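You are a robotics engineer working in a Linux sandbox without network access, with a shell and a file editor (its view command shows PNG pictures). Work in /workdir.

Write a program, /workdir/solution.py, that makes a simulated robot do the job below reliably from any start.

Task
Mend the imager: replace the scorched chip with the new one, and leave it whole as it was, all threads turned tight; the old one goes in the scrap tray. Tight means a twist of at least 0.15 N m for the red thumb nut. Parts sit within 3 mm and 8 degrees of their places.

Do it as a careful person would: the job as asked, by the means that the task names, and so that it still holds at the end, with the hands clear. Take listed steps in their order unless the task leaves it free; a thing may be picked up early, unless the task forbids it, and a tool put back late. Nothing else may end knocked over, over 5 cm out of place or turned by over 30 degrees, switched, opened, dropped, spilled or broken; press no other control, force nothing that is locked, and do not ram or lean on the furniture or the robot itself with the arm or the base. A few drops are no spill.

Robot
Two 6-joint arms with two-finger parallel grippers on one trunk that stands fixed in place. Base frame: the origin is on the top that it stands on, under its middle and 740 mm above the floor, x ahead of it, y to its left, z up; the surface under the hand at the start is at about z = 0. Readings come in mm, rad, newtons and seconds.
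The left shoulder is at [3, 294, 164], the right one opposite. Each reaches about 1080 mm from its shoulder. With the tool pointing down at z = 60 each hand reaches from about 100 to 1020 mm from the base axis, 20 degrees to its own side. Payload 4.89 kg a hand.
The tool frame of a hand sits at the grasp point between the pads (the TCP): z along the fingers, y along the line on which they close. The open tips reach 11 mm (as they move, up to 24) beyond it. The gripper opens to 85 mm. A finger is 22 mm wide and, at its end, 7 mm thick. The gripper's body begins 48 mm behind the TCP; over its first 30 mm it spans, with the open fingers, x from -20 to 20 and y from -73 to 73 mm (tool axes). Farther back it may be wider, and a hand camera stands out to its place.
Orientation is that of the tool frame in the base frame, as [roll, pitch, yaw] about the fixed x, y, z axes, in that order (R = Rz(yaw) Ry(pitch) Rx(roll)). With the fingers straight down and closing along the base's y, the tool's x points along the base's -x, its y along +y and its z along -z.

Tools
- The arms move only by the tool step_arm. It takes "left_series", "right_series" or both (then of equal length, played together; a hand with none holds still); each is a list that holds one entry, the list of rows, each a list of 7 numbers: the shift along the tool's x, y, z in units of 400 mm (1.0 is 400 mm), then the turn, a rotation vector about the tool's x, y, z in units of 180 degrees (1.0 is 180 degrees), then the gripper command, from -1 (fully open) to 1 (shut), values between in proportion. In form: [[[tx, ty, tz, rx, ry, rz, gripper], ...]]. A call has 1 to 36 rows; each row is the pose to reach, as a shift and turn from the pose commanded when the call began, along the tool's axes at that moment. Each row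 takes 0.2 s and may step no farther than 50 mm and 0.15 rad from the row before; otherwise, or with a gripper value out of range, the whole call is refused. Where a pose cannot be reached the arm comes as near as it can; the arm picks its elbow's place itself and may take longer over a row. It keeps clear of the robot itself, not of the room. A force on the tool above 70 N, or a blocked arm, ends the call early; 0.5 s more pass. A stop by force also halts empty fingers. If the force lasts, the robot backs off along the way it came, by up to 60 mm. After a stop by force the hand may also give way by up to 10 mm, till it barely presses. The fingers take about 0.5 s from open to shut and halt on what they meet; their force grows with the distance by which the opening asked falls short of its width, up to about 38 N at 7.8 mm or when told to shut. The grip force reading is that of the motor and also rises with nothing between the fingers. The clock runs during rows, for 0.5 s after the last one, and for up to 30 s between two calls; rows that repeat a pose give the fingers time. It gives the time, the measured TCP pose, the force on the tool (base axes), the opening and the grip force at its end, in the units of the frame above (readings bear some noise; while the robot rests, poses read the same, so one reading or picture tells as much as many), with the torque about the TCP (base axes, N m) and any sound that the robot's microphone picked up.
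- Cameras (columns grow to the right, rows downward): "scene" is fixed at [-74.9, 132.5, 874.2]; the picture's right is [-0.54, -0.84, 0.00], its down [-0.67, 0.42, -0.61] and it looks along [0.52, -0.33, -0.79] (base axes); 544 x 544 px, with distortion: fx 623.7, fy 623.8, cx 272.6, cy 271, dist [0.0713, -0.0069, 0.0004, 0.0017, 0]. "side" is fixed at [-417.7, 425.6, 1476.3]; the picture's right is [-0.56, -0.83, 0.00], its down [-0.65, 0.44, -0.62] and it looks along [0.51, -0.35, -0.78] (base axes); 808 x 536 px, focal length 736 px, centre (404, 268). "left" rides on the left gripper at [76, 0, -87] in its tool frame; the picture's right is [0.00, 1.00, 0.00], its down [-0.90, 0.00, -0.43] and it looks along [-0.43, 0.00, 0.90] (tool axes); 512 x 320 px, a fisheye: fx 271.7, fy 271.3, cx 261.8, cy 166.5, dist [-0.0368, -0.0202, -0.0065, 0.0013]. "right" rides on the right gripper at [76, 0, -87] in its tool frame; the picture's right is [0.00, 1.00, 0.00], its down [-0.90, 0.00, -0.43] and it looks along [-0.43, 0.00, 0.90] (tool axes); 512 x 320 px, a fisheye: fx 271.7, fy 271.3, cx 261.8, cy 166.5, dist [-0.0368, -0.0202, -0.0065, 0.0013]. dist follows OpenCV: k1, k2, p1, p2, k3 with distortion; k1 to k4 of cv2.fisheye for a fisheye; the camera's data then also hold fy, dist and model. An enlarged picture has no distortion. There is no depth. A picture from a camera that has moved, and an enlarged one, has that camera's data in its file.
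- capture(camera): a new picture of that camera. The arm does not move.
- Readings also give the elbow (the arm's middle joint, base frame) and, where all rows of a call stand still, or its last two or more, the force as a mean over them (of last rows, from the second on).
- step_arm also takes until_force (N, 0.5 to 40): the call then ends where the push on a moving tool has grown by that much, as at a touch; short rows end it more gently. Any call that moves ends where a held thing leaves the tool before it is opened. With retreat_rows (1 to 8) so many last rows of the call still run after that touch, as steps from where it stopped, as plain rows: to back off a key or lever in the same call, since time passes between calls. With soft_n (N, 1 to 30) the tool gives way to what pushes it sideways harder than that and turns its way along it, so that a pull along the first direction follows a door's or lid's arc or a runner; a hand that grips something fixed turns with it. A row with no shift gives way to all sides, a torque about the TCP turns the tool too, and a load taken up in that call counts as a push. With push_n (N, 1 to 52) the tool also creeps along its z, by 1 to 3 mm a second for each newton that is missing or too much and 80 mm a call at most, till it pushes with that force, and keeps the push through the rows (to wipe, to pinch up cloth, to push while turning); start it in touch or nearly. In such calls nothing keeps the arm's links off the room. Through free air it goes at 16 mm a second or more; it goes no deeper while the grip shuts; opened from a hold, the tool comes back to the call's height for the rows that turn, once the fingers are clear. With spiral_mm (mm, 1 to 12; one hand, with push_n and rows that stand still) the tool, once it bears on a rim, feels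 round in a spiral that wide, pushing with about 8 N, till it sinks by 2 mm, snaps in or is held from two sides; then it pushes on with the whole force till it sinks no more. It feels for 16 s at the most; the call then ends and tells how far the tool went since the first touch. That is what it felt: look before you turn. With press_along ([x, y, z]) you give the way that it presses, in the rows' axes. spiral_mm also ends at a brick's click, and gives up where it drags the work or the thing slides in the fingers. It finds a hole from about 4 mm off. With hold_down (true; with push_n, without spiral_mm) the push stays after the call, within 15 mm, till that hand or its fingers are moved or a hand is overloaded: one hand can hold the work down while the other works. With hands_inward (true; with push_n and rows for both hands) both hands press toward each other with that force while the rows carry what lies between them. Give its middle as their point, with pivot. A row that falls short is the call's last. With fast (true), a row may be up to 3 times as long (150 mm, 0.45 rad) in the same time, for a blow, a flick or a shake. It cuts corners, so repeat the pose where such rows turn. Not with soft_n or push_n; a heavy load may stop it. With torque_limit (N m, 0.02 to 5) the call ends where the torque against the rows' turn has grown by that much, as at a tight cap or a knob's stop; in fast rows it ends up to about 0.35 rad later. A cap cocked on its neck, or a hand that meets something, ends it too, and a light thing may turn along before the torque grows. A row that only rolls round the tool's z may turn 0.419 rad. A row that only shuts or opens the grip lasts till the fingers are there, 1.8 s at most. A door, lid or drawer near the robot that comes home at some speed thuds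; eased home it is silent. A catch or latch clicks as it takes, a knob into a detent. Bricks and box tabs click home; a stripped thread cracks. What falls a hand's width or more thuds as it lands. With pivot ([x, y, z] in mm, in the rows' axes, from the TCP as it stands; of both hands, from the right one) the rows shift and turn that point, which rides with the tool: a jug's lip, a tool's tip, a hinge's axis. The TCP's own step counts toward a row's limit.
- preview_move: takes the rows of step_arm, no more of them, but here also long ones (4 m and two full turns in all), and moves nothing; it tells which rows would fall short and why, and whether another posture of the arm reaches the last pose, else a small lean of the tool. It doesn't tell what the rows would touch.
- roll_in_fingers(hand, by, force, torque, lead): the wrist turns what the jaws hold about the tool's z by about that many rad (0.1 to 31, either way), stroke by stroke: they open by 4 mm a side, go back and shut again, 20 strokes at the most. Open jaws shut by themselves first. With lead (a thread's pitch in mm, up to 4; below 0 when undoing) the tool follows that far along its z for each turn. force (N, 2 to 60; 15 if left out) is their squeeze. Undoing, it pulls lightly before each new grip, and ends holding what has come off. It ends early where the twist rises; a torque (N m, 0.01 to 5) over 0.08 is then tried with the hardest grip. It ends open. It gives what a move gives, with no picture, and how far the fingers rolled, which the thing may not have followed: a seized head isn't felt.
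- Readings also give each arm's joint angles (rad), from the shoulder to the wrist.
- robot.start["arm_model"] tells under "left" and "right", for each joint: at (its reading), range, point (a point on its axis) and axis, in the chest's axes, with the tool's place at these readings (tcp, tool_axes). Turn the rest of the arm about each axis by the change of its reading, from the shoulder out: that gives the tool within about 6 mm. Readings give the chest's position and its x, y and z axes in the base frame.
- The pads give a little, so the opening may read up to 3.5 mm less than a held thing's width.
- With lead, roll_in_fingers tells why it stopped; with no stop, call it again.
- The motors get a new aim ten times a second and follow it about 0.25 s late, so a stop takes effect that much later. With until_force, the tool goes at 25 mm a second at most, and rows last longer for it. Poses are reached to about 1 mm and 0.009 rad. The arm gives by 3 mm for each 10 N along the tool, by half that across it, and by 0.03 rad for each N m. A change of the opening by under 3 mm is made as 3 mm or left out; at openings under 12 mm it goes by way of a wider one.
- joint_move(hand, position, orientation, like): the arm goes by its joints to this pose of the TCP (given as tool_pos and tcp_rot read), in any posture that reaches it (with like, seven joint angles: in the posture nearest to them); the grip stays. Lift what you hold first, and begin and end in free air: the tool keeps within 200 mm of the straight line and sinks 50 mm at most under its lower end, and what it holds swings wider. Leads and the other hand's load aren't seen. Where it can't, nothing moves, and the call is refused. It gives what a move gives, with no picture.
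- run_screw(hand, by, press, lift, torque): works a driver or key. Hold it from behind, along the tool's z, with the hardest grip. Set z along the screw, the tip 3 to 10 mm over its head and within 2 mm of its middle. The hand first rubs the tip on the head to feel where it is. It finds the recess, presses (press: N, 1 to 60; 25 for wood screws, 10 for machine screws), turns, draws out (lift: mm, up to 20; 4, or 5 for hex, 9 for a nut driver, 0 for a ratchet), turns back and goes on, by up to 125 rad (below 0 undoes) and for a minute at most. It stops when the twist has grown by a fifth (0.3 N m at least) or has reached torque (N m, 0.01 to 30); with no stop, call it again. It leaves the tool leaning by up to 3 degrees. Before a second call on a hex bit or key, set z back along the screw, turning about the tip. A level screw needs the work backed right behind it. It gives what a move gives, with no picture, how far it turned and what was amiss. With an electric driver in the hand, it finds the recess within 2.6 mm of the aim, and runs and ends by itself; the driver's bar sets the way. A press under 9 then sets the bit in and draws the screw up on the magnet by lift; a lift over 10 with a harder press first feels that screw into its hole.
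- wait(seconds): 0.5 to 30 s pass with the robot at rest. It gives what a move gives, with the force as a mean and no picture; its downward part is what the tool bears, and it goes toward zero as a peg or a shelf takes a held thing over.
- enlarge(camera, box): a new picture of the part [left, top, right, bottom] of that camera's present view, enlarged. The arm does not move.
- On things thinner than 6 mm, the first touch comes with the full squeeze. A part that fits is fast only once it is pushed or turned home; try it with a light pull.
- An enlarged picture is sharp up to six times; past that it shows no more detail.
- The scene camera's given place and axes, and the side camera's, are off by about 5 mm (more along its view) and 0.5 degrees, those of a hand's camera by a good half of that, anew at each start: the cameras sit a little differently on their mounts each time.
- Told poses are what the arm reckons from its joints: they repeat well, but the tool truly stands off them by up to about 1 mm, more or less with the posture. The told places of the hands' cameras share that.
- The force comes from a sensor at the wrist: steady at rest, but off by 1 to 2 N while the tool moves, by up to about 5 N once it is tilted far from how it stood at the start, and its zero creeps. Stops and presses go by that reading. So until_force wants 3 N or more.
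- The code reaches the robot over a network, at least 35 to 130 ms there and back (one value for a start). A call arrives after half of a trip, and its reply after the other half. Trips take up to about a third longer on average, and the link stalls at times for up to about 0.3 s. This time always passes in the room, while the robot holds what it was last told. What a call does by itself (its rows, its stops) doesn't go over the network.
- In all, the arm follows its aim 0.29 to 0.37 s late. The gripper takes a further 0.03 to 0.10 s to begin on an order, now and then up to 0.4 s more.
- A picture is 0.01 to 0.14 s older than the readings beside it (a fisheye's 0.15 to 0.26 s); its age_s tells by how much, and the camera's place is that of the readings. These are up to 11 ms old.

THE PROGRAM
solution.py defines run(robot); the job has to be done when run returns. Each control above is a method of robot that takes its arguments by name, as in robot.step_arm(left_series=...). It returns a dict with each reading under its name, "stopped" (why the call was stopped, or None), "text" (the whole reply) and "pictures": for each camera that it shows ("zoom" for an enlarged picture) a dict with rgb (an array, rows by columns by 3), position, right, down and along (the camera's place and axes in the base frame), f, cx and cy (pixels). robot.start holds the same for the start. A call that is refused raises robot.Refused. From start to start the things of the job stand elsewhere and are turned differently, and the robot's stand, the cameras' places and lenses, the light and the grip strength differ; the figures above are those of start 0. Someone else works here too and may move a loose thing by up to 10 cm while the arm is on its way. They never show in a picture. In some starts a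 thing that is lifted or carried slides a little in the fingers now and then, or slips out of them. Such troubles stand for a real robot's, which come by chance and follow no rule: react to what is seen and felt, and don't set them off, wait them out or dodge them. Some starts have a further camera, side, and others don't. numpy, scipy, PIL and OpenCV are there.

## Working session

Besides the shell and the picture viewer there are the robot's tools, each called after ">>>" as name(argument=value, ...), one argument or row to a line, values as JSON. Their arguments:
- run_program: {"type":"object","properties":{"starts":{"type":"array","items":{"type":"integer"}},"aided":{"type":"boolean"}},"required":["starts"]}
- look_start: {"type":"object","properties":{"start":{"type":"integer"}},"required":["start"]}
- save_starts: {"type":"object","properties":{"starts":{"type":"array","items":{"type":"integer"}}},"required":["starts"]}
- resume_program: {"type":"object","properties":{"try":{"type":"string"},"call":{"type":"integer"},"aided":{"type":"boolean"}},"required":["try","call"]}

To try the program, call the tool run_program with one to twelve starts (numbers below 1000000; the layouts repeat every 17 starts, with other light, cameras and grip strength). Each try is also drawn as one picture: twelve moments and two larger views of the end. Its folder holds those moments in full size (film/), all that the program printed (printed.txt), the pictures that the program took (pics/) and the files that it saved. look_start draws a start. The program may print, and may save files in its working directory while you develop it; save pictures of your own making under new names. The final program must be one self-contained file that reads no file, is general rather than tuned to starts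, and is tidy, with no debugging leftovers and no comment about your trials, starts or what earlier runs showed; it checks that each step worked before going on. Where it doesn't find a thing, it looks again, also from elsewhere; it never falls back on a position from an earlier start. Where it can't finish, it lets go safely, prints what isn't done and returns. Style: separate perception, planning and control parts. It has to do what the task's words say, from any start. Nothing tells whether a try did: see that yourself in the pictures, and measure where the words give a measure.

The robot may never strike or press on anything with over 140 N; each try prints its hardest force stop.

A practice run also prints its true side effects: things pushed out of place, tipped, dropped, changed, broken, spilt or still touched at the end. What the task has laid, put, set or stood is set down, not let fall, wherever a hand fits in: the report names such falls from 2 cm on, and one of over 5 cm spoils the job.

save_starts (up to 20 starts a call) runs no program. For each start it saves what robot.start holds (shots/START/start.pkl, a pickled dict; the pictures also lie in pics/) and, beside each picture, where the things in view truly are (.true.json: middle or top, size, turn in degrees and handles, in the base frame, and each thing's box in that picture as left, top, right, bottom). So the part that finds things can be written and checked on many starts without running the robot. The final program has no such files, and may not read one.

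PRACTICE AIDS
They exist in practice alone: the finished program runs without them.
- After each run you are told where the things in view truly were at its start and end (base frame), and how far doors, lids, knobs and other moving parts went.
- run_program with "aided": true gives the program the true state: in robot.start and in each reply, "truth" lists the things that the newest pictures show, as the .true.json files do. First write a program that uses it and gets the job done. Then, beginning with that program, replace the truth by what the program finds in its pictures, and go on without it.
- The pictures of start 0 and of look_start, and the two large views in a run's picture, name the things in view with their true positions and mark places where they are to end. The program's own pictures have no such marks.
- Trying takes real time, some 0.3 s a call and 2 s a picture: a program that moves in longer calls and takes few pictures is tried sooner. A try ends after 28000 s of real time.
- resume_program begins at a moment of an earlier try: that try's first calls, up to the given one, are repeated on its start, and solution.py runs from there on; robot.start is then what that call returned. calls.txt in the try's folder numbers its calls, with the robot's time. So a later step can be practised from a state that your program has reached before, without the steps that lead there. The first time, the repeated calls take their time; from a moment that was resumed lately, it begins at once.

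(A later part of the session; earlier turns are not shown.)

```bash
cd /workdir && cat src/50_planning.py src/60_arm.py
```

```text
# --------------------------------------------------------------------------------------
# Planning: routes, viewpoints, grasps and places to put things
# --------------------------------------------------------------------------------------


class Wrist:
    """Relates tool poses to the angle of the arm's last joint, so that routes never run into its stop."""

    LIMIT = 2.85

    def __init__(self, model):
        points, axes = np.array(model["point"]), np.array(model["axis"])
        self.base = points[0, :2]
        self.length = points[5, 2] - model["tcp"][2]
        self.offset = np.dot(points[6] - points[0], axes[1])

    def _spoke(self, place, pointing):
        """From the axis of the arm's base to the wrist, as a complex number."""
        return complex(*((place - self.length * pointing)[:2] - self.base))

    def across(self, place, pointing=-UP):
        """The direction of the elbow's axis."""
        spoke = self._spoke(place, pointing)
        heading = np.angle(spoke) - np.arcsin(np.clip(self.offset / abs(spoke), -1, 1))
        return np.array([-np.sin(heading), np.cos(heading), 0])

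    def room(self, tool):
        return abs(self._spoke(tool[:3, 3], tool[:3, 2]))

    def angle(self, tool):
        across = self.across(tool[:3, 3], tool[:3, 2])
        return np.arctan2(across @ tool[:3, 0], across @ tool[:3, 1])

    def tool(self, place, angle, pointing=-UP):
        across = self.across(np.asarray(place, float), pointing)
        closing = unit(across - pointing * (across @ pointing))
        return pose(place, np.column_stack([np.cross(closing, pointing), closing, pointing])) @ level(0, 0, 0, angle)

    def between(self, start, end, share):
        """A pose on the way from one to another: round the arm's base, with the wrist turning evenly."""
        first, last = (self._spoke(tool[:3, 3], tool[:3, 2]) for tool in (start, end))
        spoke = first * (last / first) ** share
        mixed = (1 - share) * start + share * end
        pointing = unit(mixed[:3, 2])
        place = (*(self.base + (spoke.real, spoke.imag) + self.length * pointing[:2]), mixed[2, 3])
        return self.tool(place, (1 - share) * self.angle(start) + share * self.angle(end), pointing)

    def route(self, start, end, stride=35, turn=0.14):
        """Even steps from one pose to another, none longer than stride or turning by more than turn."""
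        count = 1
        while True:
            path = [self.between(start, end, (k + 1) / count) for k in range(count)]
            excess = np.max(np.array(list(map(difference, [start] + path, path))) / (stride, turn))
            if excess <= 1:
                return path
            count = max(count + 1, int(count * excess))


@dataclass
class Hold:
    """How a part sits in the hand: its pose is in the tool frame."""

    part: Thing
    grip: Grip
    pose: np.ndarray

    def tool_for(self, where):
        return where @ inv(self.pose)


@dataclass
class Target:
    """A pose that a part may be brought to, and how much less welcome it is than the best."""

    pose: np.ndarray
    cost: float = 0.0
    in_imager: bool = False


def backed_off(tool, by):
    return tool @ pose(-by * UP)


def hold_of(part, grip, lean, rise):
    """The hold that results when the hand leans about its closing line, with its lowest corner kept as deep."""
    turn = (level(0, 0, 0, grip.turn) @ pose(turn=(np.pi, 0, 0)) @ pose(turn=(0, lean, 0)))[:3, :3]
    down = -UP if part.pose[2, 2] > 0.85 else -part.pose[2, :3]
    slope = np.arctan2(down @ turn[:, 0], down @ turn[:, 2])
    sine, depth = abs(np.sin(slope)), grip.depth - rise
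    aside = min(11 - depth * sine, 20 * abs(slope))
    ahead = (depth - (11 - aside) * sine) / max(np.cos(slope), 0.3) - tip_reach(grip.width)
    return Hold(part, grip, inv(pose(grip.pinch + turn @ (-np.sign(slope) * aside, 0, ahead), turn)))


class Planner:
    """Chooses poses and routes for the hand from what is known of the things and the ground."""

    def __init__(self, wrist, kit, ground, reaches):
        self.wrist, self.kit, self.ground, self.reaches = wrist, kit, ground, reaches

    def heights(self, but=None):
        return self.ground.heights(self.kit.placed(but))

    def shortfalls(self, tools, gaps, hold=None):
        """How far the hand and its load would have to rise at each pose to pass well clear of everything."""
        points = np.vstack([hand_points(gap) for gap in gaps]
                           + ([apply(hold.pose, hold.part.shape.lines[::2, :3])] if hold else []))
        heights = widened(self.heights(hold and hold.part), 14) + 12
        return np.array([max(0, overlap(heights, apply(tool, points))) for tool in tools])

    def route(self, start, end, gaps, hold=None):
        """Straight up as far as need be, across above all that is in the way, and straight down."""
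        across = [start] + self.wrist.route(start, end, stride=25)
        told = np.array([tool[2, 3] for tool in across])
        needed = told + ndimage.maximum_filter1d(self.shortfalls(across, gaps, hold), 3)
        flown = np.minimum(np.maximum.accumulate(needed), np.maximum.accumulate(needed[::-1])[::-1])
        corners = [start, *map(raised, across, flown - told), end]
        return [tool for before, after in zip(corners, corners[1:]) if max(difference(before, after)) > 1e-3
                for tool in self.wrist.route(before, after)] or [end]

    def viewpoint(self, point, angle, distance):
        """A pose that points at a point, leaning outward where the arm's base is too near for pointing down."""
        outward = unit((*(point[:2] - self.wrist.base), 0))
        for lean in np.arange(0, 0.81, 0.1):
            pointing = -np.cos(lean) * UP - np.sin(lean) * outward
            tool = self.wrist.tool(point - distance * pointing, angle, pointing)
            if self.wrist.room(tool) > 275:
                break
        return raised(tool, self.shortfalls([tool], [FULL_GAP])[0])

    def awkwardness(self, tool, grip, heights):
        """The cost of having the hand at a pose: for leaning, for being cramped, and for touching things."""
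        tilt, room, angle = angle_between(tool[:3, 2], -UP), self.wrist.room(tool), abs(self.wrist.angle(tool))
        if tilt > 1.1 or room < 195 or angle > self.wrist.LIMIT:
            return np.inf
        clash = max(overlap(heights, apply(tool, hand_points(gap))) for gap in (grip.width, grip.opening))
        return 3 * tilt + max(0, 270 - room) / 15 + 0.1 * angle + 3 * max(0, clash + 1)

    def grasps(self, part, spoilt):
        """(cost, hold) pairs for taking a part where it lies, the cheapest first."""
        heights, found = self.heights(part), []
        for grip, lean, rise in itertools.product(part.grips, np.arange(-31, 32) / 10, (0, 1.5, 3)):
            hold = hold_of(part, grip, lean, rise)
            tool = hold.tool_for(part.pose)
            cost = self.awkwardness(tool, grip, heights)
            if np.isfinite(cost):
                cost += 2 * abs(lean) * (part.pose[2, 2] > 0.85) + rise + 4 * abs(tool[2, 1]) + 0.5 * (not grip.seats)
                cost += 3 * sum(np.all(np.array(difference(tool, tried)) < (4, 0.25)) for tried in spoilt)
                found.append((cost, hold))
        return sorted(found, key=lambda pair: pair[0])

    def release_pose(self, hold, target, heights):
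        """Where the hand lets go: on the studs that is as low as the fingers get."""
        tool = hold.tool_for(target.pose)
        if target.in_imager:
            tool = raised(tool, np.clip(overlap(heights, apply(tool, hand_points(hold.grip.width))) + 0.7, 0, 11))
        return tool

    def cost_of_putting(self, hold, target, heights):
        tool = self.release_pose(hold, target, heights)
        if target.in_imager and not (hold.grip.seats and angle_between(tool[:3, 2], -UP) < 0.13):
            return np.inf
        return target.cost + self.awkwardness(tool, hold.grip, heights)

    def choose_grasp(self, part, targets, spoilt):
        """The hold in which a part is best taken, so that it can be put at one of the targets."""
        heights, plans = self.heights(part), []
        for cost, hold in self.grasps(part, spoilt)[:120]:
            if cost < 25 + min((plan[0] for plan in plans), default=np.inf):
                plans.append((cost + min(self.cost_of_putting(hold, target, heights) for target in targets), hold))
        for cost, hold in sorted(plans, key=lambda plan: plan[0])[:40]:
            tool = hold.tool_for(part.pose)
            if cost < 60 and self.reaches([backed_off(tool, 40), tool]):
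                return hold
        raise Failure(f"there is no way to take hold of the {part.name} where it lies")

    def choose_target(self, hold, targets):
        heights = self.heights(hold.part)
        costs = np.array([self.cost_of_putting(hold, target, heights) for target in targets])
        for k in np.argsort(costs)[:20]:
            if np.isfinite(costs[k]) and self.reaches([hold.tool_for(targets[k].pose)]):
                return targets[k]
        raise Mishap(f"the {hold.part.name} cannot be put down as it is held")

    def targets_in_imager(self, part):
        seat = raised(self.kit.seat_of(part), NUT_ON_STUD if part.round else 0)
        count = 12 if part.round else 2 if part is self.kit.new_chip else 1
        return [Target(seat @ level(0, 0, 0, 2 * np.pi * k / count), in_imager=True) for k in range(count)]

    def targets_in_tray(self, part):
        spots = [(apply(self.kit.tray.pose, (x, y, TRAY_FLOOR)), np.hypot(x, y) / 25)
                 for x in (0, -26, 26) for y in (0, -11, 11)]
        return [Target(level(*spot, yaw_of(self.kit.tray.pose) + k * np.pi / 6), cost)
                for spot, cost in spots if not under(self.ground.barred, spot) for k in range(12)]

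    def targets_on_table(self, part, cost=0.0):
        """Free places near the imager: upright, or for a part that is upside down also halfway to that."""
        imager = self.kit.housing.pose
        free = distance_to((self.heights(part) > 0) | self.ground.barred) - part.shape.radius
        reach = distance_from(self.wrist.base)
        costs = (distance_from(imager[:3, 3]) + 8 * np.maximum(0, 30 - free) + 4 * np.maximum(0, 290 - reach)
                 + 4 * np.maximum(0, reach - 620) + 3 * np.maximum(0, 120 - distance_to(self.ground.tall))) / 200
        costs[free < 10] = np.inf
        rests = [(part.rests[0], 0)] + [(rest, 20) for rest in part.rests if part.pose[2, 2] + 0.5 < rest[2, 2] < 0.9]
        targets = []
        for _ in range(3):
            cell = np.unravel_index(costs.argmin(), MAP_SIZE)
            for (rest, detour), turn in itertools.product(rests, np.arange(-5, 7) * np.pi / 6):
                targets.append(Target(level(*MAP[cell], yaw_of(imager) + turn) @ rest,
                                      cost + costs[cell] + detour + 0.2 * abs(turn) * (not part.round)))
            costs[distance_from(MAP[cell]) < 90] = np.inf
        return targets


# --------------------------------------------------------------------------------------
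# Control: the arm
# --------------------------------------------------------------------------------------


class Arm:
    """Drives one arm by poses in the base frame, and keeps its latest readings."""

    def __init__(self, robot, side):
        self.robot, self.side = robot, side
        self.wrist = Wrist(robot.start["arm_model"][side])
        self._read(robot.start)
        self.aim = self.tool
        self.opening = FULL_GAP

    def _read(self, reply):
        self.tool = pose(reply[f"{self.side}_tool_pos"],
                         Rotation.from_euler("xyz", reply[f"{self.side}_tcp_rot"]).as_matrix())
        self.gap = reply[f"{self.side}_finger_gap"]
        self.force = reply.get(f"{self.side}_mean force", reply[f"{self.side}_wrist_force"])

    def _series(self, path):
        steps = [inv(self.aim) @ tool for tool in path]
        grip = 1 - 2 * self.opening / FULL_GAP
        return {f"{self.side}_series": [[[*map(float, (*step[:3, 3] / 400, *turn_of(step) / np.pi, grip))]
                                         for step in steps]]}

    def reaches(self, tools):
        path = [tool for start, end in zip([self.aim, *tools], tools) for tool in self.wrist.route(start, end, 150, 0.5)]
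        return "every row is in reach" in self.robot.preview_move(**self._series(path))

    def play(self, path, **options):
        """Go through some poses. Gives the reason if it ends early."""
        for first in range(0, len(path), 36):
            rows = path[first:first + 36]
            reply = self.robot.step_arm(**self._series(rows), **options)
            self._read(reply)
            self.aim = self.tool if reply["stopped"] or "push_n" in options else rows[-1]
            if "left the tool" in (reply["stopped"] or ""):
                raise Mishap("the part slipped out of the fingers")
            if reply["stopped"]:
                return reply["stopped"]
        return None

    def fly(self, path):
        """Go through free air and come to rest; the pose read there corrects the one taken as commanded."""
        stopped = self.play(path + path[-1:] * 2)
        if stopped:
            raise Mishap(f"the arm was stopped on its way: {stopped}")
        self.aim = self.wrist.between(self.aim, self.tool, 0.5)

    def move(self, tool):
        self.fly(self.wrist.route(self.aim, tool))

    def feel(self, tool, force, stride=5):
        """Go slowly to a pose. Gives whether it was reached without meeting such a force."""
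        return not self.play(self.wrist.route(self.aim, tool, stride) + [tool] * 2, until_force=force)

    def grip(self, opening):
        self.opening = opening
        self.play([self.aim] * 2)

    def stroke(self, by, advance, **options):
        """Roll about the tool's axis while advancing along it. Gives the reason if it ends early."""
        shares = np.linspace(0, 1, 2 + int(abs(by) / 0.4))[1:]
        return self.play([self.aim @ level(0, 0, share * advance, share * by) for share in shares], **options)

    def pull(self, by):
        """Rise a little. Gives by how many newtons the hand is held back there."""
        self.play([self.aim] * 3)
        before = self.force[2]
        self.play([raised(self.aim, by)] * 4)
        return before - self.force[2]

    def wiggle_in(self):
        """Press lightly, and feel round till the held part sinks."""
        self.play([self.aim] * 3, push_n=8, spiral_mm=3)

    def tighten(self, torque):
        """Turn what is between the fingers clockwise. Gives whether the twist rose to the torque."""
        reply = self.robot.roll_in_fingers(hand=self.side, by=8, lead=PITCH, torque=torque)
        self._read(reply)
        self.aim, self.opening = self.tool, self.gap
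        return "rose to the torque" in reply["text"]

    def fold_away(self):
        """Draw the hand up and back without swinging the arm sideways."""
        self.move(raised(self.aim, max(0, 400 - self.aim[2, 3])))
        ahead = np.cross(self.wrist.across(self.aim[:3, 3]), UP)
        self.move(pose(-max(0, self.wrist.room(self.aim) - 420) * ahead) @ self.aim)
```

```bash
cd /workdir && cat src/70_skills.py src/80_job.py; cat dev/wrap.py dev/lib.py
```

```text
# --------------------------------------------------------------------------------------
# Control: looking for things
# --------------------------------------------------------------------------------------

WIDE, CLOSE, HELD = [100, 0, 420, 320], [150, 40, 370, 260], [140, 60, 400, 320]
SURVEY_HEIGHT = 340
SURVEYS = [[(450, -350, 2.7), (280, -230, 2.7), (220, -40, 1.5), (300, -200, -1.2)],
           [(420, -130, 0.0), (480, -420, -0.5), (330, -500, 1.5), (260, -150, 0.3)]]
SURE, LIKELY = 0.62, 0.45


class Scout:
    """Takes the hand camera where it is needed, and keeps the things' poses up to date."""

    def __init__(self, arm, kit, ground, planner):
        self.arm, self.kit, self.ground, self.planner = arm, kit, ground, planner
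        self.mount = np.eye(4)

    def look(self, box):
        picture = self.arm.robot.enlarge(camera=self.arm.side, box=box)["pictures"]["zoom"]
        return View(picture, self.arm.tool, self.arm.gap, self.mount)

    def look_from(self, tool, box):
        route = self.planner.route(self.arm.aim, tool, [self.arm.opening, FULL_GAP])
        self.arm.opening = FULL_GAP
        self.arm.fly(route)
        return self.look(box)

    def circle(self, point, distance, box, count):
        """Views of a point from several sides, each taken only when it is asked for."""
        first = np.clip(self.arm.wrist.angle(self.arm.aim), -2.6, 2.6)
        for k in range(count):
            angle = (first - np.copysign(2 * np.pi / max(count, 3) * k, first) + np.pi) % (2 * np.pi) - np.pi
            yield self.look_from(self.planner.viewpoint(point, np.clip(angle, -2.7, 2.7), distance), box)

    def survey(self, spots):
        """Views of the whole table from above everything on it."""
        self.arm.move(raised(self.arm.aim, max(0, 150 - self.arm.aim[2, 3])))
        return [self.look_from(self.arm.wrist.tool((x, y, SURVEY_HEIGHT), angle), WIDE) for x, y, angle in spots]

    def find_imager(self, views):
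        """Whether the imager was found. Views from round it also tell how the camera sits on its mount."""
        kit = self.kit
        sightings = search(views, kit.whole, [], ~self.ground.tall)
        if not sightings or sightings[0].merit < 0.35:
            return False
        imager = lens_forward(views, level(*sightings[0].pose[:2, 3], 0, yaw_of(sightings[0].pose)))
        outlines = [(kit.housing.shape, np.eye(4))] + [(part.shape, part.seat) for part in (kit.board, *kit.nuts)]
        self.mount, imager = calibrate(views, outlines, imager, self.mount, (6, 4, 3, 2))
        kit.assemble(imager)
        close = list(self.circle(apply(imager, 75 * UP), 105, CLOSE, 4))
        self.mount, imager = calibrate(views + close, outlines, imager, self.mount, (12, 9, 6, 4, 3, 2, 2))
        kit.assemble(imager)
        views += close
        return agreement(close, kit.housing.shape, imager, kit.placed(kit.housing)) > LIKELY

    def take_stock(self):
        """Find the imager, the tray and the new chip, and map the table."""
        self.arm.move(raised(self.arm.aim, max(0, SURVEY_HEIGHT - self.arm.aim[2, 3])))
        views = []
        for spots in SURVEYS:
            views += self.survey(spots)
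            if self.find_imager(views):
                break
        else:
            raise Failure("the imager was not found")
        for seen in search(views, self.kit.tray, self.kit.placed(), ~self.ground.tall)[:1]:
            self.kit.tray.pose = seen.pose
        self.ground.learn(views, self.kit.placed())
        self.locate(self.kit.tray, views)
        self.locate(self.kit.new_chip, views)

    def region_for(self, thing):
        """Where a thing may be: not among the tall things, and not where its twin stands."""
        region = distance_to(self.ground.tall) > 12
        for twin in self.kit.nuts:
            if thing.round and twin is not thing and twin.pose is not None:
                region &= distance_from(twin.centre) > 10
        return region

    def guesses(self, thing, expected, views):
        """Poses worth a close look: where the thing should be, then what ever wider looks suggest."""
        def best_in(pictures):
            places = []
            for seen in search(pictures, thing, self.kit.placed(thing), self.region_for(thing)):
                if len(places) < 3 and all(difference(seen.pose, place)[0] > 30 for place in places):
                    places.append(seen.pose)
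            return places

        if expected is not None:
            yield expected
            yield from best_in(list(self.circle(apply(expected, thing.shape.centre), 150, WIDE, 3)))
        yield from best_in(views) if views else ()
        for spots in SURVEYS:
            yield from best_in(self.survey(spots))

    def examine(self, thing, guess):
        """A sighting of a thing at or near a guess, from as many sides as it takes to be sure of it."""
        others, centre = self.kit.placed(thing), apply(guess, thing.shape.centre)
        region = self.region_for(thing) & (distance_from(centre) < 70)
        views, seen = [], None
        for view in self.circle(centre, 100 if thing.grips else 140, CLOSE, 3):
            views.append(view)
            seen = refine(views, thing, guess, ANY_WAY if thing.grips else LEVEL, others)
            shift, turn = difference(guess @ pose(thing.shape.centre), seen.pose @ pose(thing.shape.centre))
            if seen.merit > SURE and shift < 0.9 * len(views) and turn < 0.06 * len(views) and guess[2, 2] > 0.999:
                break
            if len(views) > 1:
                seen = max([seen, *search(views, thing, others, region)[:1]], key=lambda sighting: sighting.merit)
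                if seen.merit > SURE:
                    break
        if seen.merit < LIKELY:
            return None
        seen = settled(views, thing, seen, others)
        self.ground.learn(views, [*others, (thing.shape, seen.pose)])
        return seen

    def locate(self, thing, views=()):
        expected = thing.pose
        for guess in self.guesses(thing, expected, views):
            seen = self.examine(thing, guess)
            if seen:
                thing.pose = thing.alike(seen.pose, guess if expected is None else expected)
                return
        raise Failure(f"the {thing.name} was not found")

    def check_hold(self, hold):
        """Bring a hold up to date with how the part lies in the fingers."""
        tool = self.arm.tool
        seen = find_in_hand(self.look(HELD), hold.part, tool @ hold.pose, hold.grip.pinch, self.kit.placed(hold.part))
        if seen.merit < LIKELY:
            raise Mishap(f"the {hold.part.name} does not lie in the fingers as it should")
        hold.pose = inv(tool) @ hold.part.alike(seen.pose, tool @ hold.pose)


# --------------------------------------------------------------------------------------
# Control: handling the parts
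# --------------------------------------------------------------------------------------

SWEEP = 2.6
ADVANCE = PITCH * SWEEP / np.pi
SNUG, TIGHT = 0.15, 0.35


class Hand:
    """Takes, puts and turns parts."""

    def __init__(self, arm, kit, ground, planner, scout):
        self.arm, self.kit, self.ground, self.planner, self.scout = arm, kit, ground, planner, scout
        self.hold = None

    def travel(self, tool, opening):
        gaps = [self.hold.grip.width] if self.hold else [self.arm.opening, opening]
        route = self.planner.route(self.arm.aim, tool, gaps, self.hold)
        self.arm.opening = opening
        self.arm.fly(route)

    def reach_round(self, tool, grip):
        """Bring the open fingers to both sides of a part."""
        self.travel(backed_off(tool, 40), grip.opening)
        if not self.arm.feel(tool, 12) and difference(self.arm.tool, tool)[0] > 2:
            self.arm.move(backed_off(tool, 40))
            raise Mishap("the fingers met something on their way down")

    def close_on(self, grip):
        self.arm.grip(0)
        if abs(self.arm.gap - grip.width) > 4:
            self.let_go(grip)
            raise Mishap("the fingers did not close on the part")

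    def let_go(self, grip):
        self.hold = None
        self.arm.grip(min(FULL_GAP, max(grip.opening, self.arm.gap + 8)))
        self.arm.move(backed_off(self.arm.aim, 40))

    def lift(self):
        """Raise the held part straight up till it is clear of the studs and all else."""
        rise = max(12, self.planner.shortfalls([self.arm.aim], [self.hold.grip.width], self.hold)[0])
        if not self.arm.feel(raised(self.arm.aim, rise), 40):
            self.hold.part.pose = self.arm.tool @ self.hold.pose
            self.let_go(self.hold.grip)
            raise Mishap("the part is stuck")

    def pick(self, hold):
        self.reach_round(hold.tool_for(hold.part.pose), hold.grip)
        self.close_on(hold.grip)
        try:
            self.scout.check_hold(hold)
        except Mishap:
            self.let_go(hold.grip)
            raise
        self.hold = hold
        self.lift()

    def put(self, target):
        """Carry the held part to a target, look how it lies in the fingers by now, and lower it."""
        hold = self.hold
        hover = STUD_TOP + 8 - target.pose[2, 3] if target.in_imager else 20
        self.travel(raised(hold.tool_for(target.pose), hover), 0)
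        self.scout.check_hold(hold)
        heights = self.planner.heights(hold.part)
        if not np.isfinite(self.planner.cost_of_putting(hold, target, heights)):
            raise Mishap(f"the {hold.part.name} has slid in the fingers")
        above, tool = raised(hold.tool_for(target.pose), hover - 4), self.planner.release_pose(hold, target, heights)
        self.arm.move(above)
        if target.in_imager:
            self.fit(above, tool)
        elif not self.arm.feel(raised(tool, -0.4), 12, stride=3) and self.arm.tool[2, 3] > tool[2, 3] + 3:
            self.ground.bar(target.pose[:3, 3], 20)
            raise Mishap("something is in the way where the part was to go")
        hold.part.pose = target.pose
        self.let_go(hold.grip)

    def fit(self, above, tool):
        """Lower the held part over the studs or between the guides, feeling for its way where it catches."""
        if self.arm.feel(raised(tool, 0.5), 6, stride=3):
            return
        for _ in range(4):
            self.arm.wiggle_in()
            if self.arm.tool[2, 3] < tool[2, 3] + 1.5:
                return
        self.arm.feel(raised(self.arm.aim, above[2, 3] - self.arm.aim[2, 3]), 40)
        raise Mishap(f"the {self.hold.part.name} did not go down into its place")

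    def recover(self):
        """Find out after a mishap whether the part is still held; if not, it is sought below the hand."""
        if self.hold:
            self.arm.grip(0)
            if self.arm.gap < self.hold.grip.width - 4:
                part, self.hold.part.pose = self.hold.part, self.arm.tool @ self.hold.pose
                drop = -overlap(heights_of(self.kit.placed(part)), apply(part.pose, part.shape.outline))
                part.pose = raised(part.pose, -max(drop, 0))
                self.hold = None
                self.arm.move(backed_off(self.arm.aim, 50))

    def over_nut(self, nut, angle):
        """Bring the open fingers round a nut on its stud."""
        grip = nut.grips[0]
        height = nut.pose[2, 3] + grip.pinch[2] - grip.depth + tip_reach(grip.width)
        tool = self.arm.wrist.tool((*self.kit.seat_of(nut)[:2, 3], height), angle)
        self.reach_round(tool, grip)
        return tool, grip

    def wind_back(self, grip, tool):
        self.arm.grip(grip.opening)
        self.arm.stroke(self.arm.wrist.angle(tool) - self.arm.wrist.angle(self.arm.aim), 0)
        self.arm.move(tool)

    def unscrew(self, nut):
        """Turn a nut off its stud, and lift it."""
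        tool, grip = self.over_nut(nut, SWEEP)
        below = tool[2, 3] - nut.pose[2, 3]
        for _ in range(14):
            self.close_on(grip)
            self.arm.stroke(-2 * SWEEP, -ADVANCE)
            tool = raised(tool, ADVANCE)
            nut.pose = raised(self.kit.seat_of(nut), tool[2, 3] - below - nut.seat[2, 3])
            if nut.pose[2, 3] > nut.seat[2, 3] + NUT_ON_STUD - 1.5:
                if self.arm.pull(2.5) < 2.5:
                    self.hold = Hold(nut, grip, pose(below * UP, (np.pi, 0, 0)))
                    self.lift()
                    return
                self.arm.play([raised(self.arm.aim, -2.5)])
            self.wind_back(grip, tool)
        self.let_go(grip)
        raise Mishap("the nut does not come off")

    def screw_down(self, nut):
        """Turn a nut that sits on its stud till it is snug, and then tight."""
        tool, grip = self.over_nut(nut, -SWEEP)
        for _ in range(3 + int((nut.pose[2, 3] - nut.seat[2, 3]) / ADVANCE)):
            self.close_on(grip)
            if self.arm.stroke(2 * SWEEP, ADVANCE, torque_limit=SNUG):
                break
            tool = raised(tool, -ADVANCE)
            self.wind_back(grip, tool)
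        self.arm.grip(grip.opening)
        tight = any(self.arm.tighten(TIGHT) for _ in range(4))
        nut.pose = self.kit.seat_of(nut)
        self.let_go(grip)
        return tight


# --------------------------------------------------------------------------------------
# The job
# --------------------------------------------------------------------------------------

ATTEMPTS = 10


class Job:
    """The steps of the repair. Each is repeated until a look shows that it has worked."""

    def __init__(self, robot):
        self.arm, self.idle_arm, self.kit = Arm(robot, "right"), Arm(robot, "left"), Kit()
        ground = Ground(self.arm.wrist.base)
        self.planner = Planner(self.arm.wrist, self.kit, ground, self.arm.reaches)
        self.scout = Scout(self.arm, self.kit, ground, self.planner)
        self.hand = Hand(self.arm, self.kit, ground, self.planner, self.scout)

    def steps(self):
        kit = self.kit
        return [("look over the table", self.prepare, ()),
                *((f"take off the {part.name}", self.take_off, (part,)) for part in [*kit.nuts, *kit.stack[::-1]]),
                ("put the scorched chip in the scrap tray", self.scrap, (kit.old_chip,)),
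                *((f"fit the {part.name}", self.refit, (part,)) for part in [kit.new_chip, *kit.stack, *kit.nuts]),
                *(("turn the thumb nut tight", self.fasten, (nut,)) for nut in kit.nuts)]

    def prepare(self):
        self.idle_arm.fold_away()
        self.scout.take_stock()

    def on_table(self, part):
        return part.pose[2, 3] < 1.5 and part.pose[2, 2] > np.cos(0.1)

    def in_tray(self, part):
        return np.all(np.abs(apply(inv(self.kit.tray.pose), part.centre)) < (55, 40, 22))

    def offset_from_seat(self, part):
        """How far a part is beside its seat, how far above it, and how much it is turned against it."""
        seat = self.kit.seat_of(part)
        where = part.alike(part.pose, seat)
        beside = apply(where, part.shape.centre) - apply(seat, part.shape.centre)
        return norm(beside[:2]), beside[2], difference(where, seat)[1]

    def in_place(self, part):
        """Whether a part is in its seat; for a nut, whether it is on its stud."""
        beside, above, turn = self.offset_from_seat(part)
        if part.round:
            return beside < 3 and -2 < above < NUT_ON_STUD + 2 and turn < 0.2
        return beside < 2 and abs(above) < 1.3 and turn < 0.07

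    def bring(self, part, targets, arrived):
        """Move a part to one of some targets, by way of the table where it has to be taken anew."""
        spoilt = []
        for _ in range(ATTEMPTS):
            try:
                if not self.hand.hold:
                    self.scout.locate(part)
                    if arrived(part):
                        return
                    self.take(part, targets(part), spoilt)
                self.hand.put(self.planner.choose_target(self.hand.hold, targets(part)))
            except Mishap as mishap:
                print(f"{part.name}: {mishap}; trying again")
                self.hand.recover()
        raise Failure(f"the {part.name} could not be brought to its place")

    def take(self, part, targets, spoilt):
        if self.in_place(part) and part.round:
            self.hand.unscrew(part)
            return
        if self.in_place(part):
            part.pose = part.alike(self.kit.seat_of(part), part.pose)
        hold = self.planner.choose_grasp(part, targets, spoilt)
        spoilt.append(hold.tool_for(part.pose))
        self.hand.pick(hold)

    def or_table(self, targets):
        return lambda part: targets(part) + self.planner.targets_on_table(part, cost=8)

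    def take_off(self, part):
        self.bring(part, self.planner.targets_on_table, self.on_table)

    def scrap(self, part):
        self.scout.locate(self.kit.tray)
        self.bring(part, self.or_table(self.planner.targets_in_tray), self.in_tray)

    def refit(self, part):
        self.bring(part, self.or_table(self.planner.targets_in_imager), self.in_place)

    def fasten(self, nut):
        for _ in range(3):
            try:
                self.refit(nut)
                tight = self.hand.screw_down(nut)
                self.scout.locate(nut)
                if tight and self.in_place(nut) and self.offset_from_seat(nut)[1] < 1.2:
                    return
            except Mishap as mishap:
                print(f"{nut.name}: {mishap}; trying again")
        raise Failure("a thumb nut does not come tight on the cooler")

    def withdraw(self):
        """Set down what is still held, and lift the hand clear."""
        if self.hand.hold:
            hold = self.hand.hold
            try:
                self.hand.put(self.planner.choose_target(hold, self.planner.targets_on_table(hold.part)))
            except Mishap:
                self.arm.feel(raised(self.arm.aim, -self.arm.aim[2, 3]), 6)
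                self.hand.let_go(hold.grip)
        self.arm.move(raised(self.arm.aim, max(0, 220 - self.arm.aim[2, 3])))


def run(robot):
    job = Job(robot)
    steps = job.steps()
    try:
        while steps:
            _, step, things = steps[0]
            step(*things)
            steps.pop(0)
        print("The imager is mended.")
    except (Failure, Mishap, robot.Refused) as trouble:
        print(f"Stopped: {trouble}. Not done: {'; '.join(name for name, _, _ in steps)}.")
    try:
        job.withdraw()
    except (Mishap, robot.Refused) as trouble:
        print(f"The hand could not be drawn clear: {trouble}")


# ---- development wrapper ----
import pickle as _pk, time as _tm, traceback as _tb
_LOG = open('log.txt', 'w'); _S = dict(clock=0, truth=[], depth=0, n=0, calls=0); _V = []
def _log(*a): _LOG.write(f"{_S['clock']:6.1f} " + ' ' * _S['depth'] + ' '.join(map(str, a)) + '\n'); _LOG.flush()
def _p(m): return f"[{m[0,3]:.1f} {m[1,3]:.1f} {m[2,3]:.1f} yaw {np.degrees(yaw_of(m)):.0f} tilt {np.degrees(np.arccos(np.clip(abs(m[2,2]),0,1))):.1f}{'v' if m[2,2]<0 else ''}]"
_NAMES = {'thumb nut': 'red thumb nut', 'cooler': 'finned chip cooler', 'driver board': 'chip driver board'}
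def _truth(thing, where):
    c = apply(where, thing.shape.centre)
    T = [t for t in _S['truth'] if t['name'] == _NAMES.get(thing.name, thing.name) and 'centre' in t]
    if not T: return ''
    t = min(T, key=lambda t: norm(c - t['centre']))
    return f"err {(c - t['centre']).round(1)} T yaw {t['yaw']} tilt {t['tilt']}"
class _Proxy:
    def __init__(s, r): s._r = r; s.start = r.start; s.Refused = r.Refused
    def __getattr__(s, n):
        def call(**k):
            if _HOOK: _HOOK(s._r, n, k)
            r = getattr(s._r, n)(**k); _S['calls'] += 1
            _S['clock'] = r.get('clock', _S['clock'])
            if n == 'enlarge': _S['truth'] = r.get('truth') or []
            if n == 'preview_move' and 'every row is in reach' not in r: _log('preview no')
            if n == 'roll_in_fingers': _log('roll', [l for l in r['text'].split('\n') if 'roll' in l or 'twist' in l], r['right_torque'])
            if n == 'step_arm' and (r['stopped'] or 'heard' in r['text'] or 'push_n' in k):
                _log('#', _S['calls'], 'STOP', (r['stopped'] or '')[:70], r['right_tool_pos'], 'gap', r['right_finger_gap'], 'F', r['right_wrist_force'], r.get('heard', ''))
            return r
        return call
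def _trace(owner, name, before=None, after=None):
    f = getattr(owner, name) if isinstance(owner, type) else owner[name]
    def g(*a, **k):
        if before: _log(name, before(*a, **k))
        _S['depth'] += 1; t0 = _tm.process_time()
        try: r = f(*a, **k)
        except (Mishap, Failure) as e: _log(name, '!!', e); raise
        finally: _S['depth'] -= 1
        if after: _log(name, '->', after(r, *a, **k), f"cpu {_tm.process_time()-t0:.1f}" if _tm.process_time()-t0 > 3 else '')
        return r
    setattr(owner, name, g) if isinstance(owner, type) else owner.__setitem__(name, g)
_look = Scout.look
def _look2(s, box):
    pic = s.arm.robot.enlarge(camera=s.arm.side, box=box)["pictures"]["zoom"]
    v = View(pic, s.arm.tool, s.arm.gap, s.mount); v.n = len(_V)
    _V.append(dict(pic={k: x for k, x in pic.items() if k != 'rgb'}, tool=s.arm.tool, gap=s.arm.gap, mount=s.mount, truth=_S['truth'], call=_S['calls'], poses=[t.pose for t in s.kit.all]))
    cv2.imwrite(f'w{v.n:03d}.png', pic['rgb'][..., ::-1]); _pk.dump(_V, open('views.pkl', 'wb'))
    return v
Scout.look = _look2
_G = globals()
for _n in ('take_off', 'scrap', 'refit', 'fasten'): _trace(Job, _n, before=lambda s, p: f"{p.name} call {_S['calls']}")
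_trace(Scout, 'examine', after=lambda r, s, t, g: f"{t.name} w{len(_V)-1} " + (f"{_p(r.pose)} m {r.merit:.2f} {_truth(t, r.pose)}" if r else f'None {_p(g)} {_truth(t, g)}'))
_trace(_G, 'search', after=lambda r, v, t, *a: f"{t.name} w{[x.n for x in v]} " + ' '.join(f"{_p(x.pose)} {x.merit:.2f}" for x in r[:1]))
_trace(_G, 'find_in_hand', after=lambda r, v, p, e, *a: f"w{v.n} m {r.merit:.2f} d {(inv(v.hand[1]) @ r.pose @ pose(a[0]) - inv(v.hand[1]) @ e @ pose(a[0]))[:3, 3].round(1)} {turn_of(inv(v.hand[1]) @ r.pose @ inv(e) @ v.hand[1]).round(3)} {_truth(p, r.pose)}")
_trace(_G, 'calibrate', after=lambda r, *a: f"{r[0][:3, 3].round(1)} {turn_of(r[0]).round(4)} {_p(r[1])}")
_trace(Planner, 'choose_grasp', after=lambda h, s, p, *a: f"{h.grip.pinch} turn {h.grip.turn:.1f} tool {_p(h.tool_for(p.pose))} q7 {s.wrist.angle(h.tool_for(p.pose)):.1f}")
_trace(Planner, 'choose_target', after=lambda t, s, h, *a: f"{_p(t.pose)} {t.in_imager} tool {_p(h.tool_for(t.pose))}")
_trace(Arm, 'pull', after=lambda r, s, *a: f"{r:.1f} z {s.tool[2, 3]}")
_trace(Hand, 'fit', after=lambda r, s, a, t: f"{(s.arm.tool - t)[:3, 3].round(1)} {difference(s.arm.tool, t)[1]:.3f} F {s.arm.force}")
for _n in ('pick', 'put', 'unscrew', 'screw_down'): _trace(Hand, _n)
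_HOOK = None
_run = run
def run(robot):
    try: _run(_Proxy(robot))
    except Exception: _log(_tb.format_exc()); print(_tb.format_exc()[-600:])
    _log('END', _tm.process_time())
import glob,pickle,time,json,sys,os
for f in sorted(glob.glob('/workdir/src/*.py')): exec(compile(open(f).read(),f,'exec'))
def overlay(view,things,scale=1,col=(255,0,255)):
    im=cv2.resize(view.rgb.astype('u1'),None,fx=scale,fy=scale,interpolation=cv2.INTER_CUBIC)
    for sh,w in things:
        L=sh.edges_seen_from(apply(inv(w),view.eye))
        for u in view.project(apply(w,L[:,:3])): cv2.circle(im,(int((u[0]+.5)*scale),int((u[1]+.5)*scale)),0,col,-1)
    return im
def save(ims,cols,name='/workdir/pics/a.png',size=None):
    if size: ims=[cv2.resize(i,(size,size*i.shape[0]//i.shape[1]),interpolation=cv2.INTER_AREA) for i in ims]
    ims=list(ims)+[np.zeros_like(ims[0])]*(-len(ims)%cols)
    cv2.imwrite(name,np.vstack([np.hstack(ims[i:i+cols]) for i in range(0,len(ims),cols)])[...,::-1])
class Run:
    def __init__(s,name):
        s.dir=glob.glob(f'/workdir/runs/{name}')[0]; s.V=pickle.load(open(s.dir+'/views.pkl','rb'))
    def view(s,n):
        d=s.V[n]; v=View({**d['pic'],'rgb':cv2.imread(f'{s.dir}/w{n:03d}.png')[...,::-1]},d['tool'],d['gap'],d['mount']); v.n=n; v.truth={t['name']:t for t in d['truth'] if 'centre' in t}; return v
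    def kit(s,n):
        k=Kit()
        for t,p in zip(k.all,s.V[n]['poses']): t.pose=p
        return k
def P(m): return f"[{m[0,3]:.1f} {m[1,3]:.1f} {m[2,3]:.1f} yaw {np.degrees(yaw_of(m)):.0f} tilt {np.degrees(np.arccos(np.clip(m[2,2],-1,1))):.1f}]"
```

```bash
cd /workdir && ls runs/ && ls runs/013_start0 | head -100 | tr '\n' ' ' && cat runs/013_start0/log.txt | cut -c1-200
```

```text
002_start0
003_start0
004_start0
005_start0
006_start0
007_start10
007_start12
007_start14
007_start2
008_start1
008_start103
008_start120
008_start137
008_start154
008_start171
008_start18
008_start188
008_start35
008_start52
008_start69
008_start86
009_start0
010_start0
010_start4
011_start0
011_start15
011_start4
012_start0
012_start1
012_start10
012_start13
012_start2
012_start3
012_start4
012_start5
012_start6
012_start7
012_start8
012_start9
013_start0
014_start0
calls.txt film film.png log.txt pics printed.txt solution.py views.pkl w000.png w001.png w002.png w003.png w004.png w005.png w006.png w007.png w008.png w009.png w010.png w011.png w012.png w013.png w014.png w015.png w016.png w017.png w018.png w019.png w020.png w021.png w022.png w023.png w024.png w025.png w026.png w027.png w028.png w029.png w030.png w031.png w032.png w033.png w034.png w035.png w036.png w037.png w038.png w039.png w040.png w041.png w042.png w043.png w044.png w045.png w046.png w047.png w048.png w049.png w050.png w051.png   24.1 search -> imager w[0, 1, 2, 3] [344.2 -104.0 0.0 yaw -90 tilt 0.0] 0.53 
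  24.1 calibrate -> [ 0.3  1.5 -0.4] [-0.0025  0.0067  0.0016] [342.6 -102.9 0.0 yaw -90 tilt 0.0] 
  45.5 calibrate -> [2.9 1.7 1.2] [-0.001  0.002 -0.003] [341.9 -101.3 0.0 yaw -90 tilt 0.0] 
  45.5 search -> scrap tray w[0, 1, 2, 3, 4, 5, 6, 7] [399.4 -337.0 -0.0 yaw -90 tilt 0.0] 0.79 cpu 4.7
  55.3 examine -> scrap tray w8 [399.7 -336.8 0.0 yaw -90 tilt 0.0] m 0.79 err [-0.3 -1.8 -0.5] T yaw -90.0 tilt 0 
  55.3 search -> new chip w[0, 1, 2, 3, 4, 5, 6, 7] [272.1 -153.4 3.4 yaw 52 tilt 10.8] 0.78 cpu 3.6
  66.8  search -> new chip w[9, 10] [270.5 -152.8 13.0 yaw -128 tilt 9.6v] 0.77 
  66.8 examine -> new chip w10 [270.5 -152.8 13.0 yaw -128 tilt 9.6v] m 0.77 err [ 0.3 -0.8 -0.9] T yaw 52.0 tilt 10 
  66.8 take_off thumb nut call 26
  70.3  examine -> thumb nut w11 [341.8 -138.8 85.0 yaw -90 tilt 1.8] m 0.81 err [ 0.  -1.4 -0. ] T yaw -90.0 tilt 0 
 142.2   pull -> 5.6 z 134.8 
 157.5   pull -> 7.7 z 134.9 
 172.2   pull -> 0.6 z 137.9 
 174.1  choose_target -> [442.0 -150.0 0.0 yaw -150 tilt 0.0] False tool [442.0 -150.0 45.6 yaw -150 tilt 0.0v] 
 179.4   find_in_hand -> w12 m 0.64 d [-0.4 -0.2  1. ] [ 0.004  0.004 -0.   ] err [ 0.9 -0.1 -0. ] T yaw -54.0 tilt 0 
 192.2  examine -> thumb nut w14 [440.8 -150.9 0.0 yaw -150 tilt 0.0] m 0.88 err [-0.2 -0.9  0. ] T yaw -54.0 tilt 0 
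 192.2 take_off thumb nut call 87
 195.0  examine -> thumb nut w15 [341.9 -63.4 85.1 yaw -90 tilt 1.2] m 0.86 err [ 0.1 -0.7  0.1] T yaw -90.0 tilt 0 
 264.5   pull -> 5.2 z 134.8 
 279.2   pull -> 7.0 z 135.5 
 294.5   pull -> 0.2 z 139.0 
 296.4  choose_target -> [242.0 -34.0 0.0 yaw -120 tilt 0.0] False tool [242.0 -34.0 45.6 yaw -120 tilt 0.0v] 
 301.1   find_in_hand -> w16 m 0.64 d [ 0.3 -0.   1.2] [ 0.    -0.002  0.   ] err [ 1.   0.1 -0.2] T yaw -24.0 tilt 0 
 309.5  examine -> thumb nut w17 [241.9 -34.4 -0.0 yaw -120 tilt 0.0] m 0.86 err [-0.1 -0.4 -0. ] T yaw -24.0 tilt 0 
 309.5 take_off cooler call 146
 316.4  examine -> cooler w19 [342.7 -100.5 80.6 yaw -90 tilt 0.4] m 0.84 err [-0.3 -1.5  0.6] T yaw -90.0 tilt 0 
 316.4  choose_grasp -> (0, 0, 12) turn 0.0 tool [341.9 -101.3 108.9 yaw -90 tilt 0.0v] q7 -1.0 
 327.1   find_in_hand -> w20 m 0.90 d [-1.3  0.2  1. ] [ 0.003  0.004 -0.005] err [-0.  -0.6 -0.3] T yaw -90.0 tilt 0 
 330.1  choose_target -> [342.0 64.0 0.0 yaw -90 tilt 0.0] False tool [342.2 62.6 30.0 yaw -90 tilt 0.3v] 
 333.6   find_in_hand -> w21 m 0.92 d [-0.3 -0.2 -0.4] [ 0.    -0.002  0.   ] err [-0.1  0.4 -0.5] T yaw -90.0 tilt 0 
 342.9  examine -> cooler w23 [341.6 63.1 -0.0 yaw -90 tilt 0.0] m 0.86 err [ 0.6 -0.9 -0. ] T yaw -90.0 tilt 0 
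 342.9 take_off backing plate call 167
 345.3   search -> backing plate w[24, 25]  
 352.2   search -> backing plate w[24, 25, 26] [359.7 -57.1 66.6 yaw -7 tilt 50.2] 0.66 
 352.2  examine -> backing plate w26 [359.7 -57.1 66.6 yaw -7 tilt 50.2] m 0.66 err [16.8 39.9 -6.9] T yaw -90.0 tilt 0 
 352.2  choose_grasp -> (44, 0, 5) turn 3.1 tool [400.4 -85.0 78.2 yaw -173 tilt 56.1v] q7 -0.1 
 359.1   # 175 STOP stopped in row 21 (right hand): the force on the tool passed its limit [383.3, -80.5, 107.9] gap 38.8 F [4.9, -1.4, 3.6] 
 359.1   pick !! the arm was stopped on its way: stopped in row 21 (right hand): the force on the tool passed its limit at 94 N (the readings are from after the stop); the commanded pose is now the me
 367.1   search -> backing plate w[27, 28] [342.3 -101.3 73.3 yaw -91 tilt 1.7] 0.81 
 367.1  examine -> backing plate w28 [342.3 -101.3 73.3 yaw -91 tilt 1.7] m 0.81 err [ 0.2 -1.2  1.3] T yaw -91.0 tilt 0 
 367.1  choose_grasp -> (-44, 0, 5) turn 0.0 tool [341.9 -57.0 100.4 yaw -91 tilt 1.7v] q7 -0.9 
 375.8   find_in_hand -> w29 m 0.87 d [-0.4 -0.1  1.6] [-0.001  0.009 -0.002] err [ 0.1 -0.5  0. ] T yaw -90.0 tilt 0 
 379.0  choose_target -> [178.0 -102.0 0.0 yaw -90 tilt 0.0] False tool [178.0 -58.6 29.1 yaw -90 tilt 0.5v] 
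 382.2   find_in_hand -> w30 m 0.83 d [-0.1  0.3 -0.3] [-0.001 -0.004  0.   ] err [-0.2 -0.4 -0.1] T yaw -90.0 tilt 1 
 395.3  examine -> backing plate w32 [178.4 -102.9 -0.0 yaw -90 tilt 0.0] m 0.86 err [ 0.4 -0.9 -0. ] T yaw -90.0 tilt 0 
 395.3 take_off driver board call 196
 398.4  examine -> driver board w33 [341.7 -101.7 70.3 yaw -90 tilt 0.2] m 0.90 err [-0.3 -0.7 -0.2] T yaw -90.0 tilt 0 
 398.4  choose_grasp -> (0, 0, 7) turn 0.0 tool [341.9 -101.3 92.5 yaw -90 tilt 0.0v] q7 -1.0 
 408.9   find_in_hand -> w34 m 0.88 d [ 0.1  0.2 -0.2] [-0.003  0.003  0.006] err [-0.2  0.1 -0.1] T yaw -90.0 tilt 0 
 412.0  choose_target -> [230.0 68.0 0.0 yaw -90 tilt 0.0] False tool [230.2 68.1 22.3 yaw -90 tilt 0.2v] 
 415.5   find_in_hand -> w35 m 0.88 d [-0.2 -0.2  0.2] [ 0.001  0.001 -0.001] err [0.5 0.2 0.2] T yaw -90.0 tilt 0 
 424.0  examine -> driver board w36 [229.6 67.5 -0.0 yaw -90 tilt 0.0] m 0.84 err [ 0.6 -0.5 -0.5] T yaw -90.0 tilt 0 
 424.0 take_off contact frame call 213
 431.7  examine -> contact frame w38 [341.4 -101.5 61.9 yaw -90 tilt 1.0] m 0.80 err [ 0.5 -1.5 -0.1] T yaw -90.0 tilt 0 
 431.7  choose_grasp -> (0, 0, 5) turn 0.0 tool [341.9 -101.3 86.9 yaw -90 tilt 0.0v] q7 -1.0 
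 442.2   find_in_hand -> w39 m 0.84 d [-0.5  0.3  1.2] [0.    0.004 0.002] err [ 0.2 -0.5 -0.7] T yaw -90.0 tilt 0 
 445.8  choose_target -> [436.0 50.0 0.0 yaw -90 tilt 0.0] False tool [436.3 49.4 26.1 yaw -90 tilt 0.2v] 
 449.3   find_in_hand -> w40 m 0.94 d [ 0.1  0.1 -0.1] [ 0.001 -0.    -0.   ] err [ 0.2  0.1 -0.8] T yaw -90.0 tilt 0 
 462.1  examine -> contact frame w42 [436.4 49.3 -0.0 yaw -90 tilt 0.0] m 0.95 err [ 0.4 -0.7 -0. ] T yaw -90.0 tilt 0 
 462.1 scrap scorched chip call 234
 472.1  examine -> scrap tray w44 [399.1 -336.3 -0.0 yaw -90 tilt 0.0] m 0.82 err [-0.9 -1.3 -0.5] T yaw -90.0 tilt 0 
 475.8  examine -> scorched chip w45 [342.2 -101.2 51.8 yaw -90 tilt 0.4] m 0.68 err [ 0.2 -1.2 -0.2] T yaw -90.0 tilt 0 
 475.8  choose_grasp -> (0, 0, 6) turn 0.0 tool [341.9 -101.3 78.8 yaw -90 tilt 0.0v] q7 -1.0 
 483.8   find_in_hand -> w46 m 0.57 d [-0.3  0.2  0.2] [-0.     0.017  0.001] err [ 0.2 -1.  -0.2] T yaw -90.0 tilt 0 
 487.7  choose_target -> [399.1 -336.3 4.0 yaw 180 tilt 0.0] False tool [398.4 -336.5 31.0 yaw -180 tilt 1.0v] 
 491.6   find_in_hand -> w47 m 0.54 d [-1.3 -0.2  1.6] [ 0.    -0.021  0.002] err [ 0.9 -0.5 -2.1] T yaw -180.0 tilt 1 
 504.5  examine -> scorched chip w49 [398.5 -337.2 4.0 yaw 180 tilt 0.0] m 0.61 err [-0.5 -1.2 -0. ] T yaw 180.0 tilt 0 
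 504.5 refit new chip call 257
 512.5   search -> new chip w[50, 51] [272.8 -153.2 4.0 yaw 53 tilt 12.4] 0.77 
 512.5  examine -> new chip w51 [270.7 -152.8 13.7 yaw -127 tilt 12.5v] m 0.82 err [ 0.8 -1.  -0.2] T yaw 52.0 tilt 10 
 512.5   choose_grasp !! there is no way to take hold of the new chip where it lies
 512.5  refit !! there is no way to take hold of the new chip where it lies
 516.5 END 34.891223036
```

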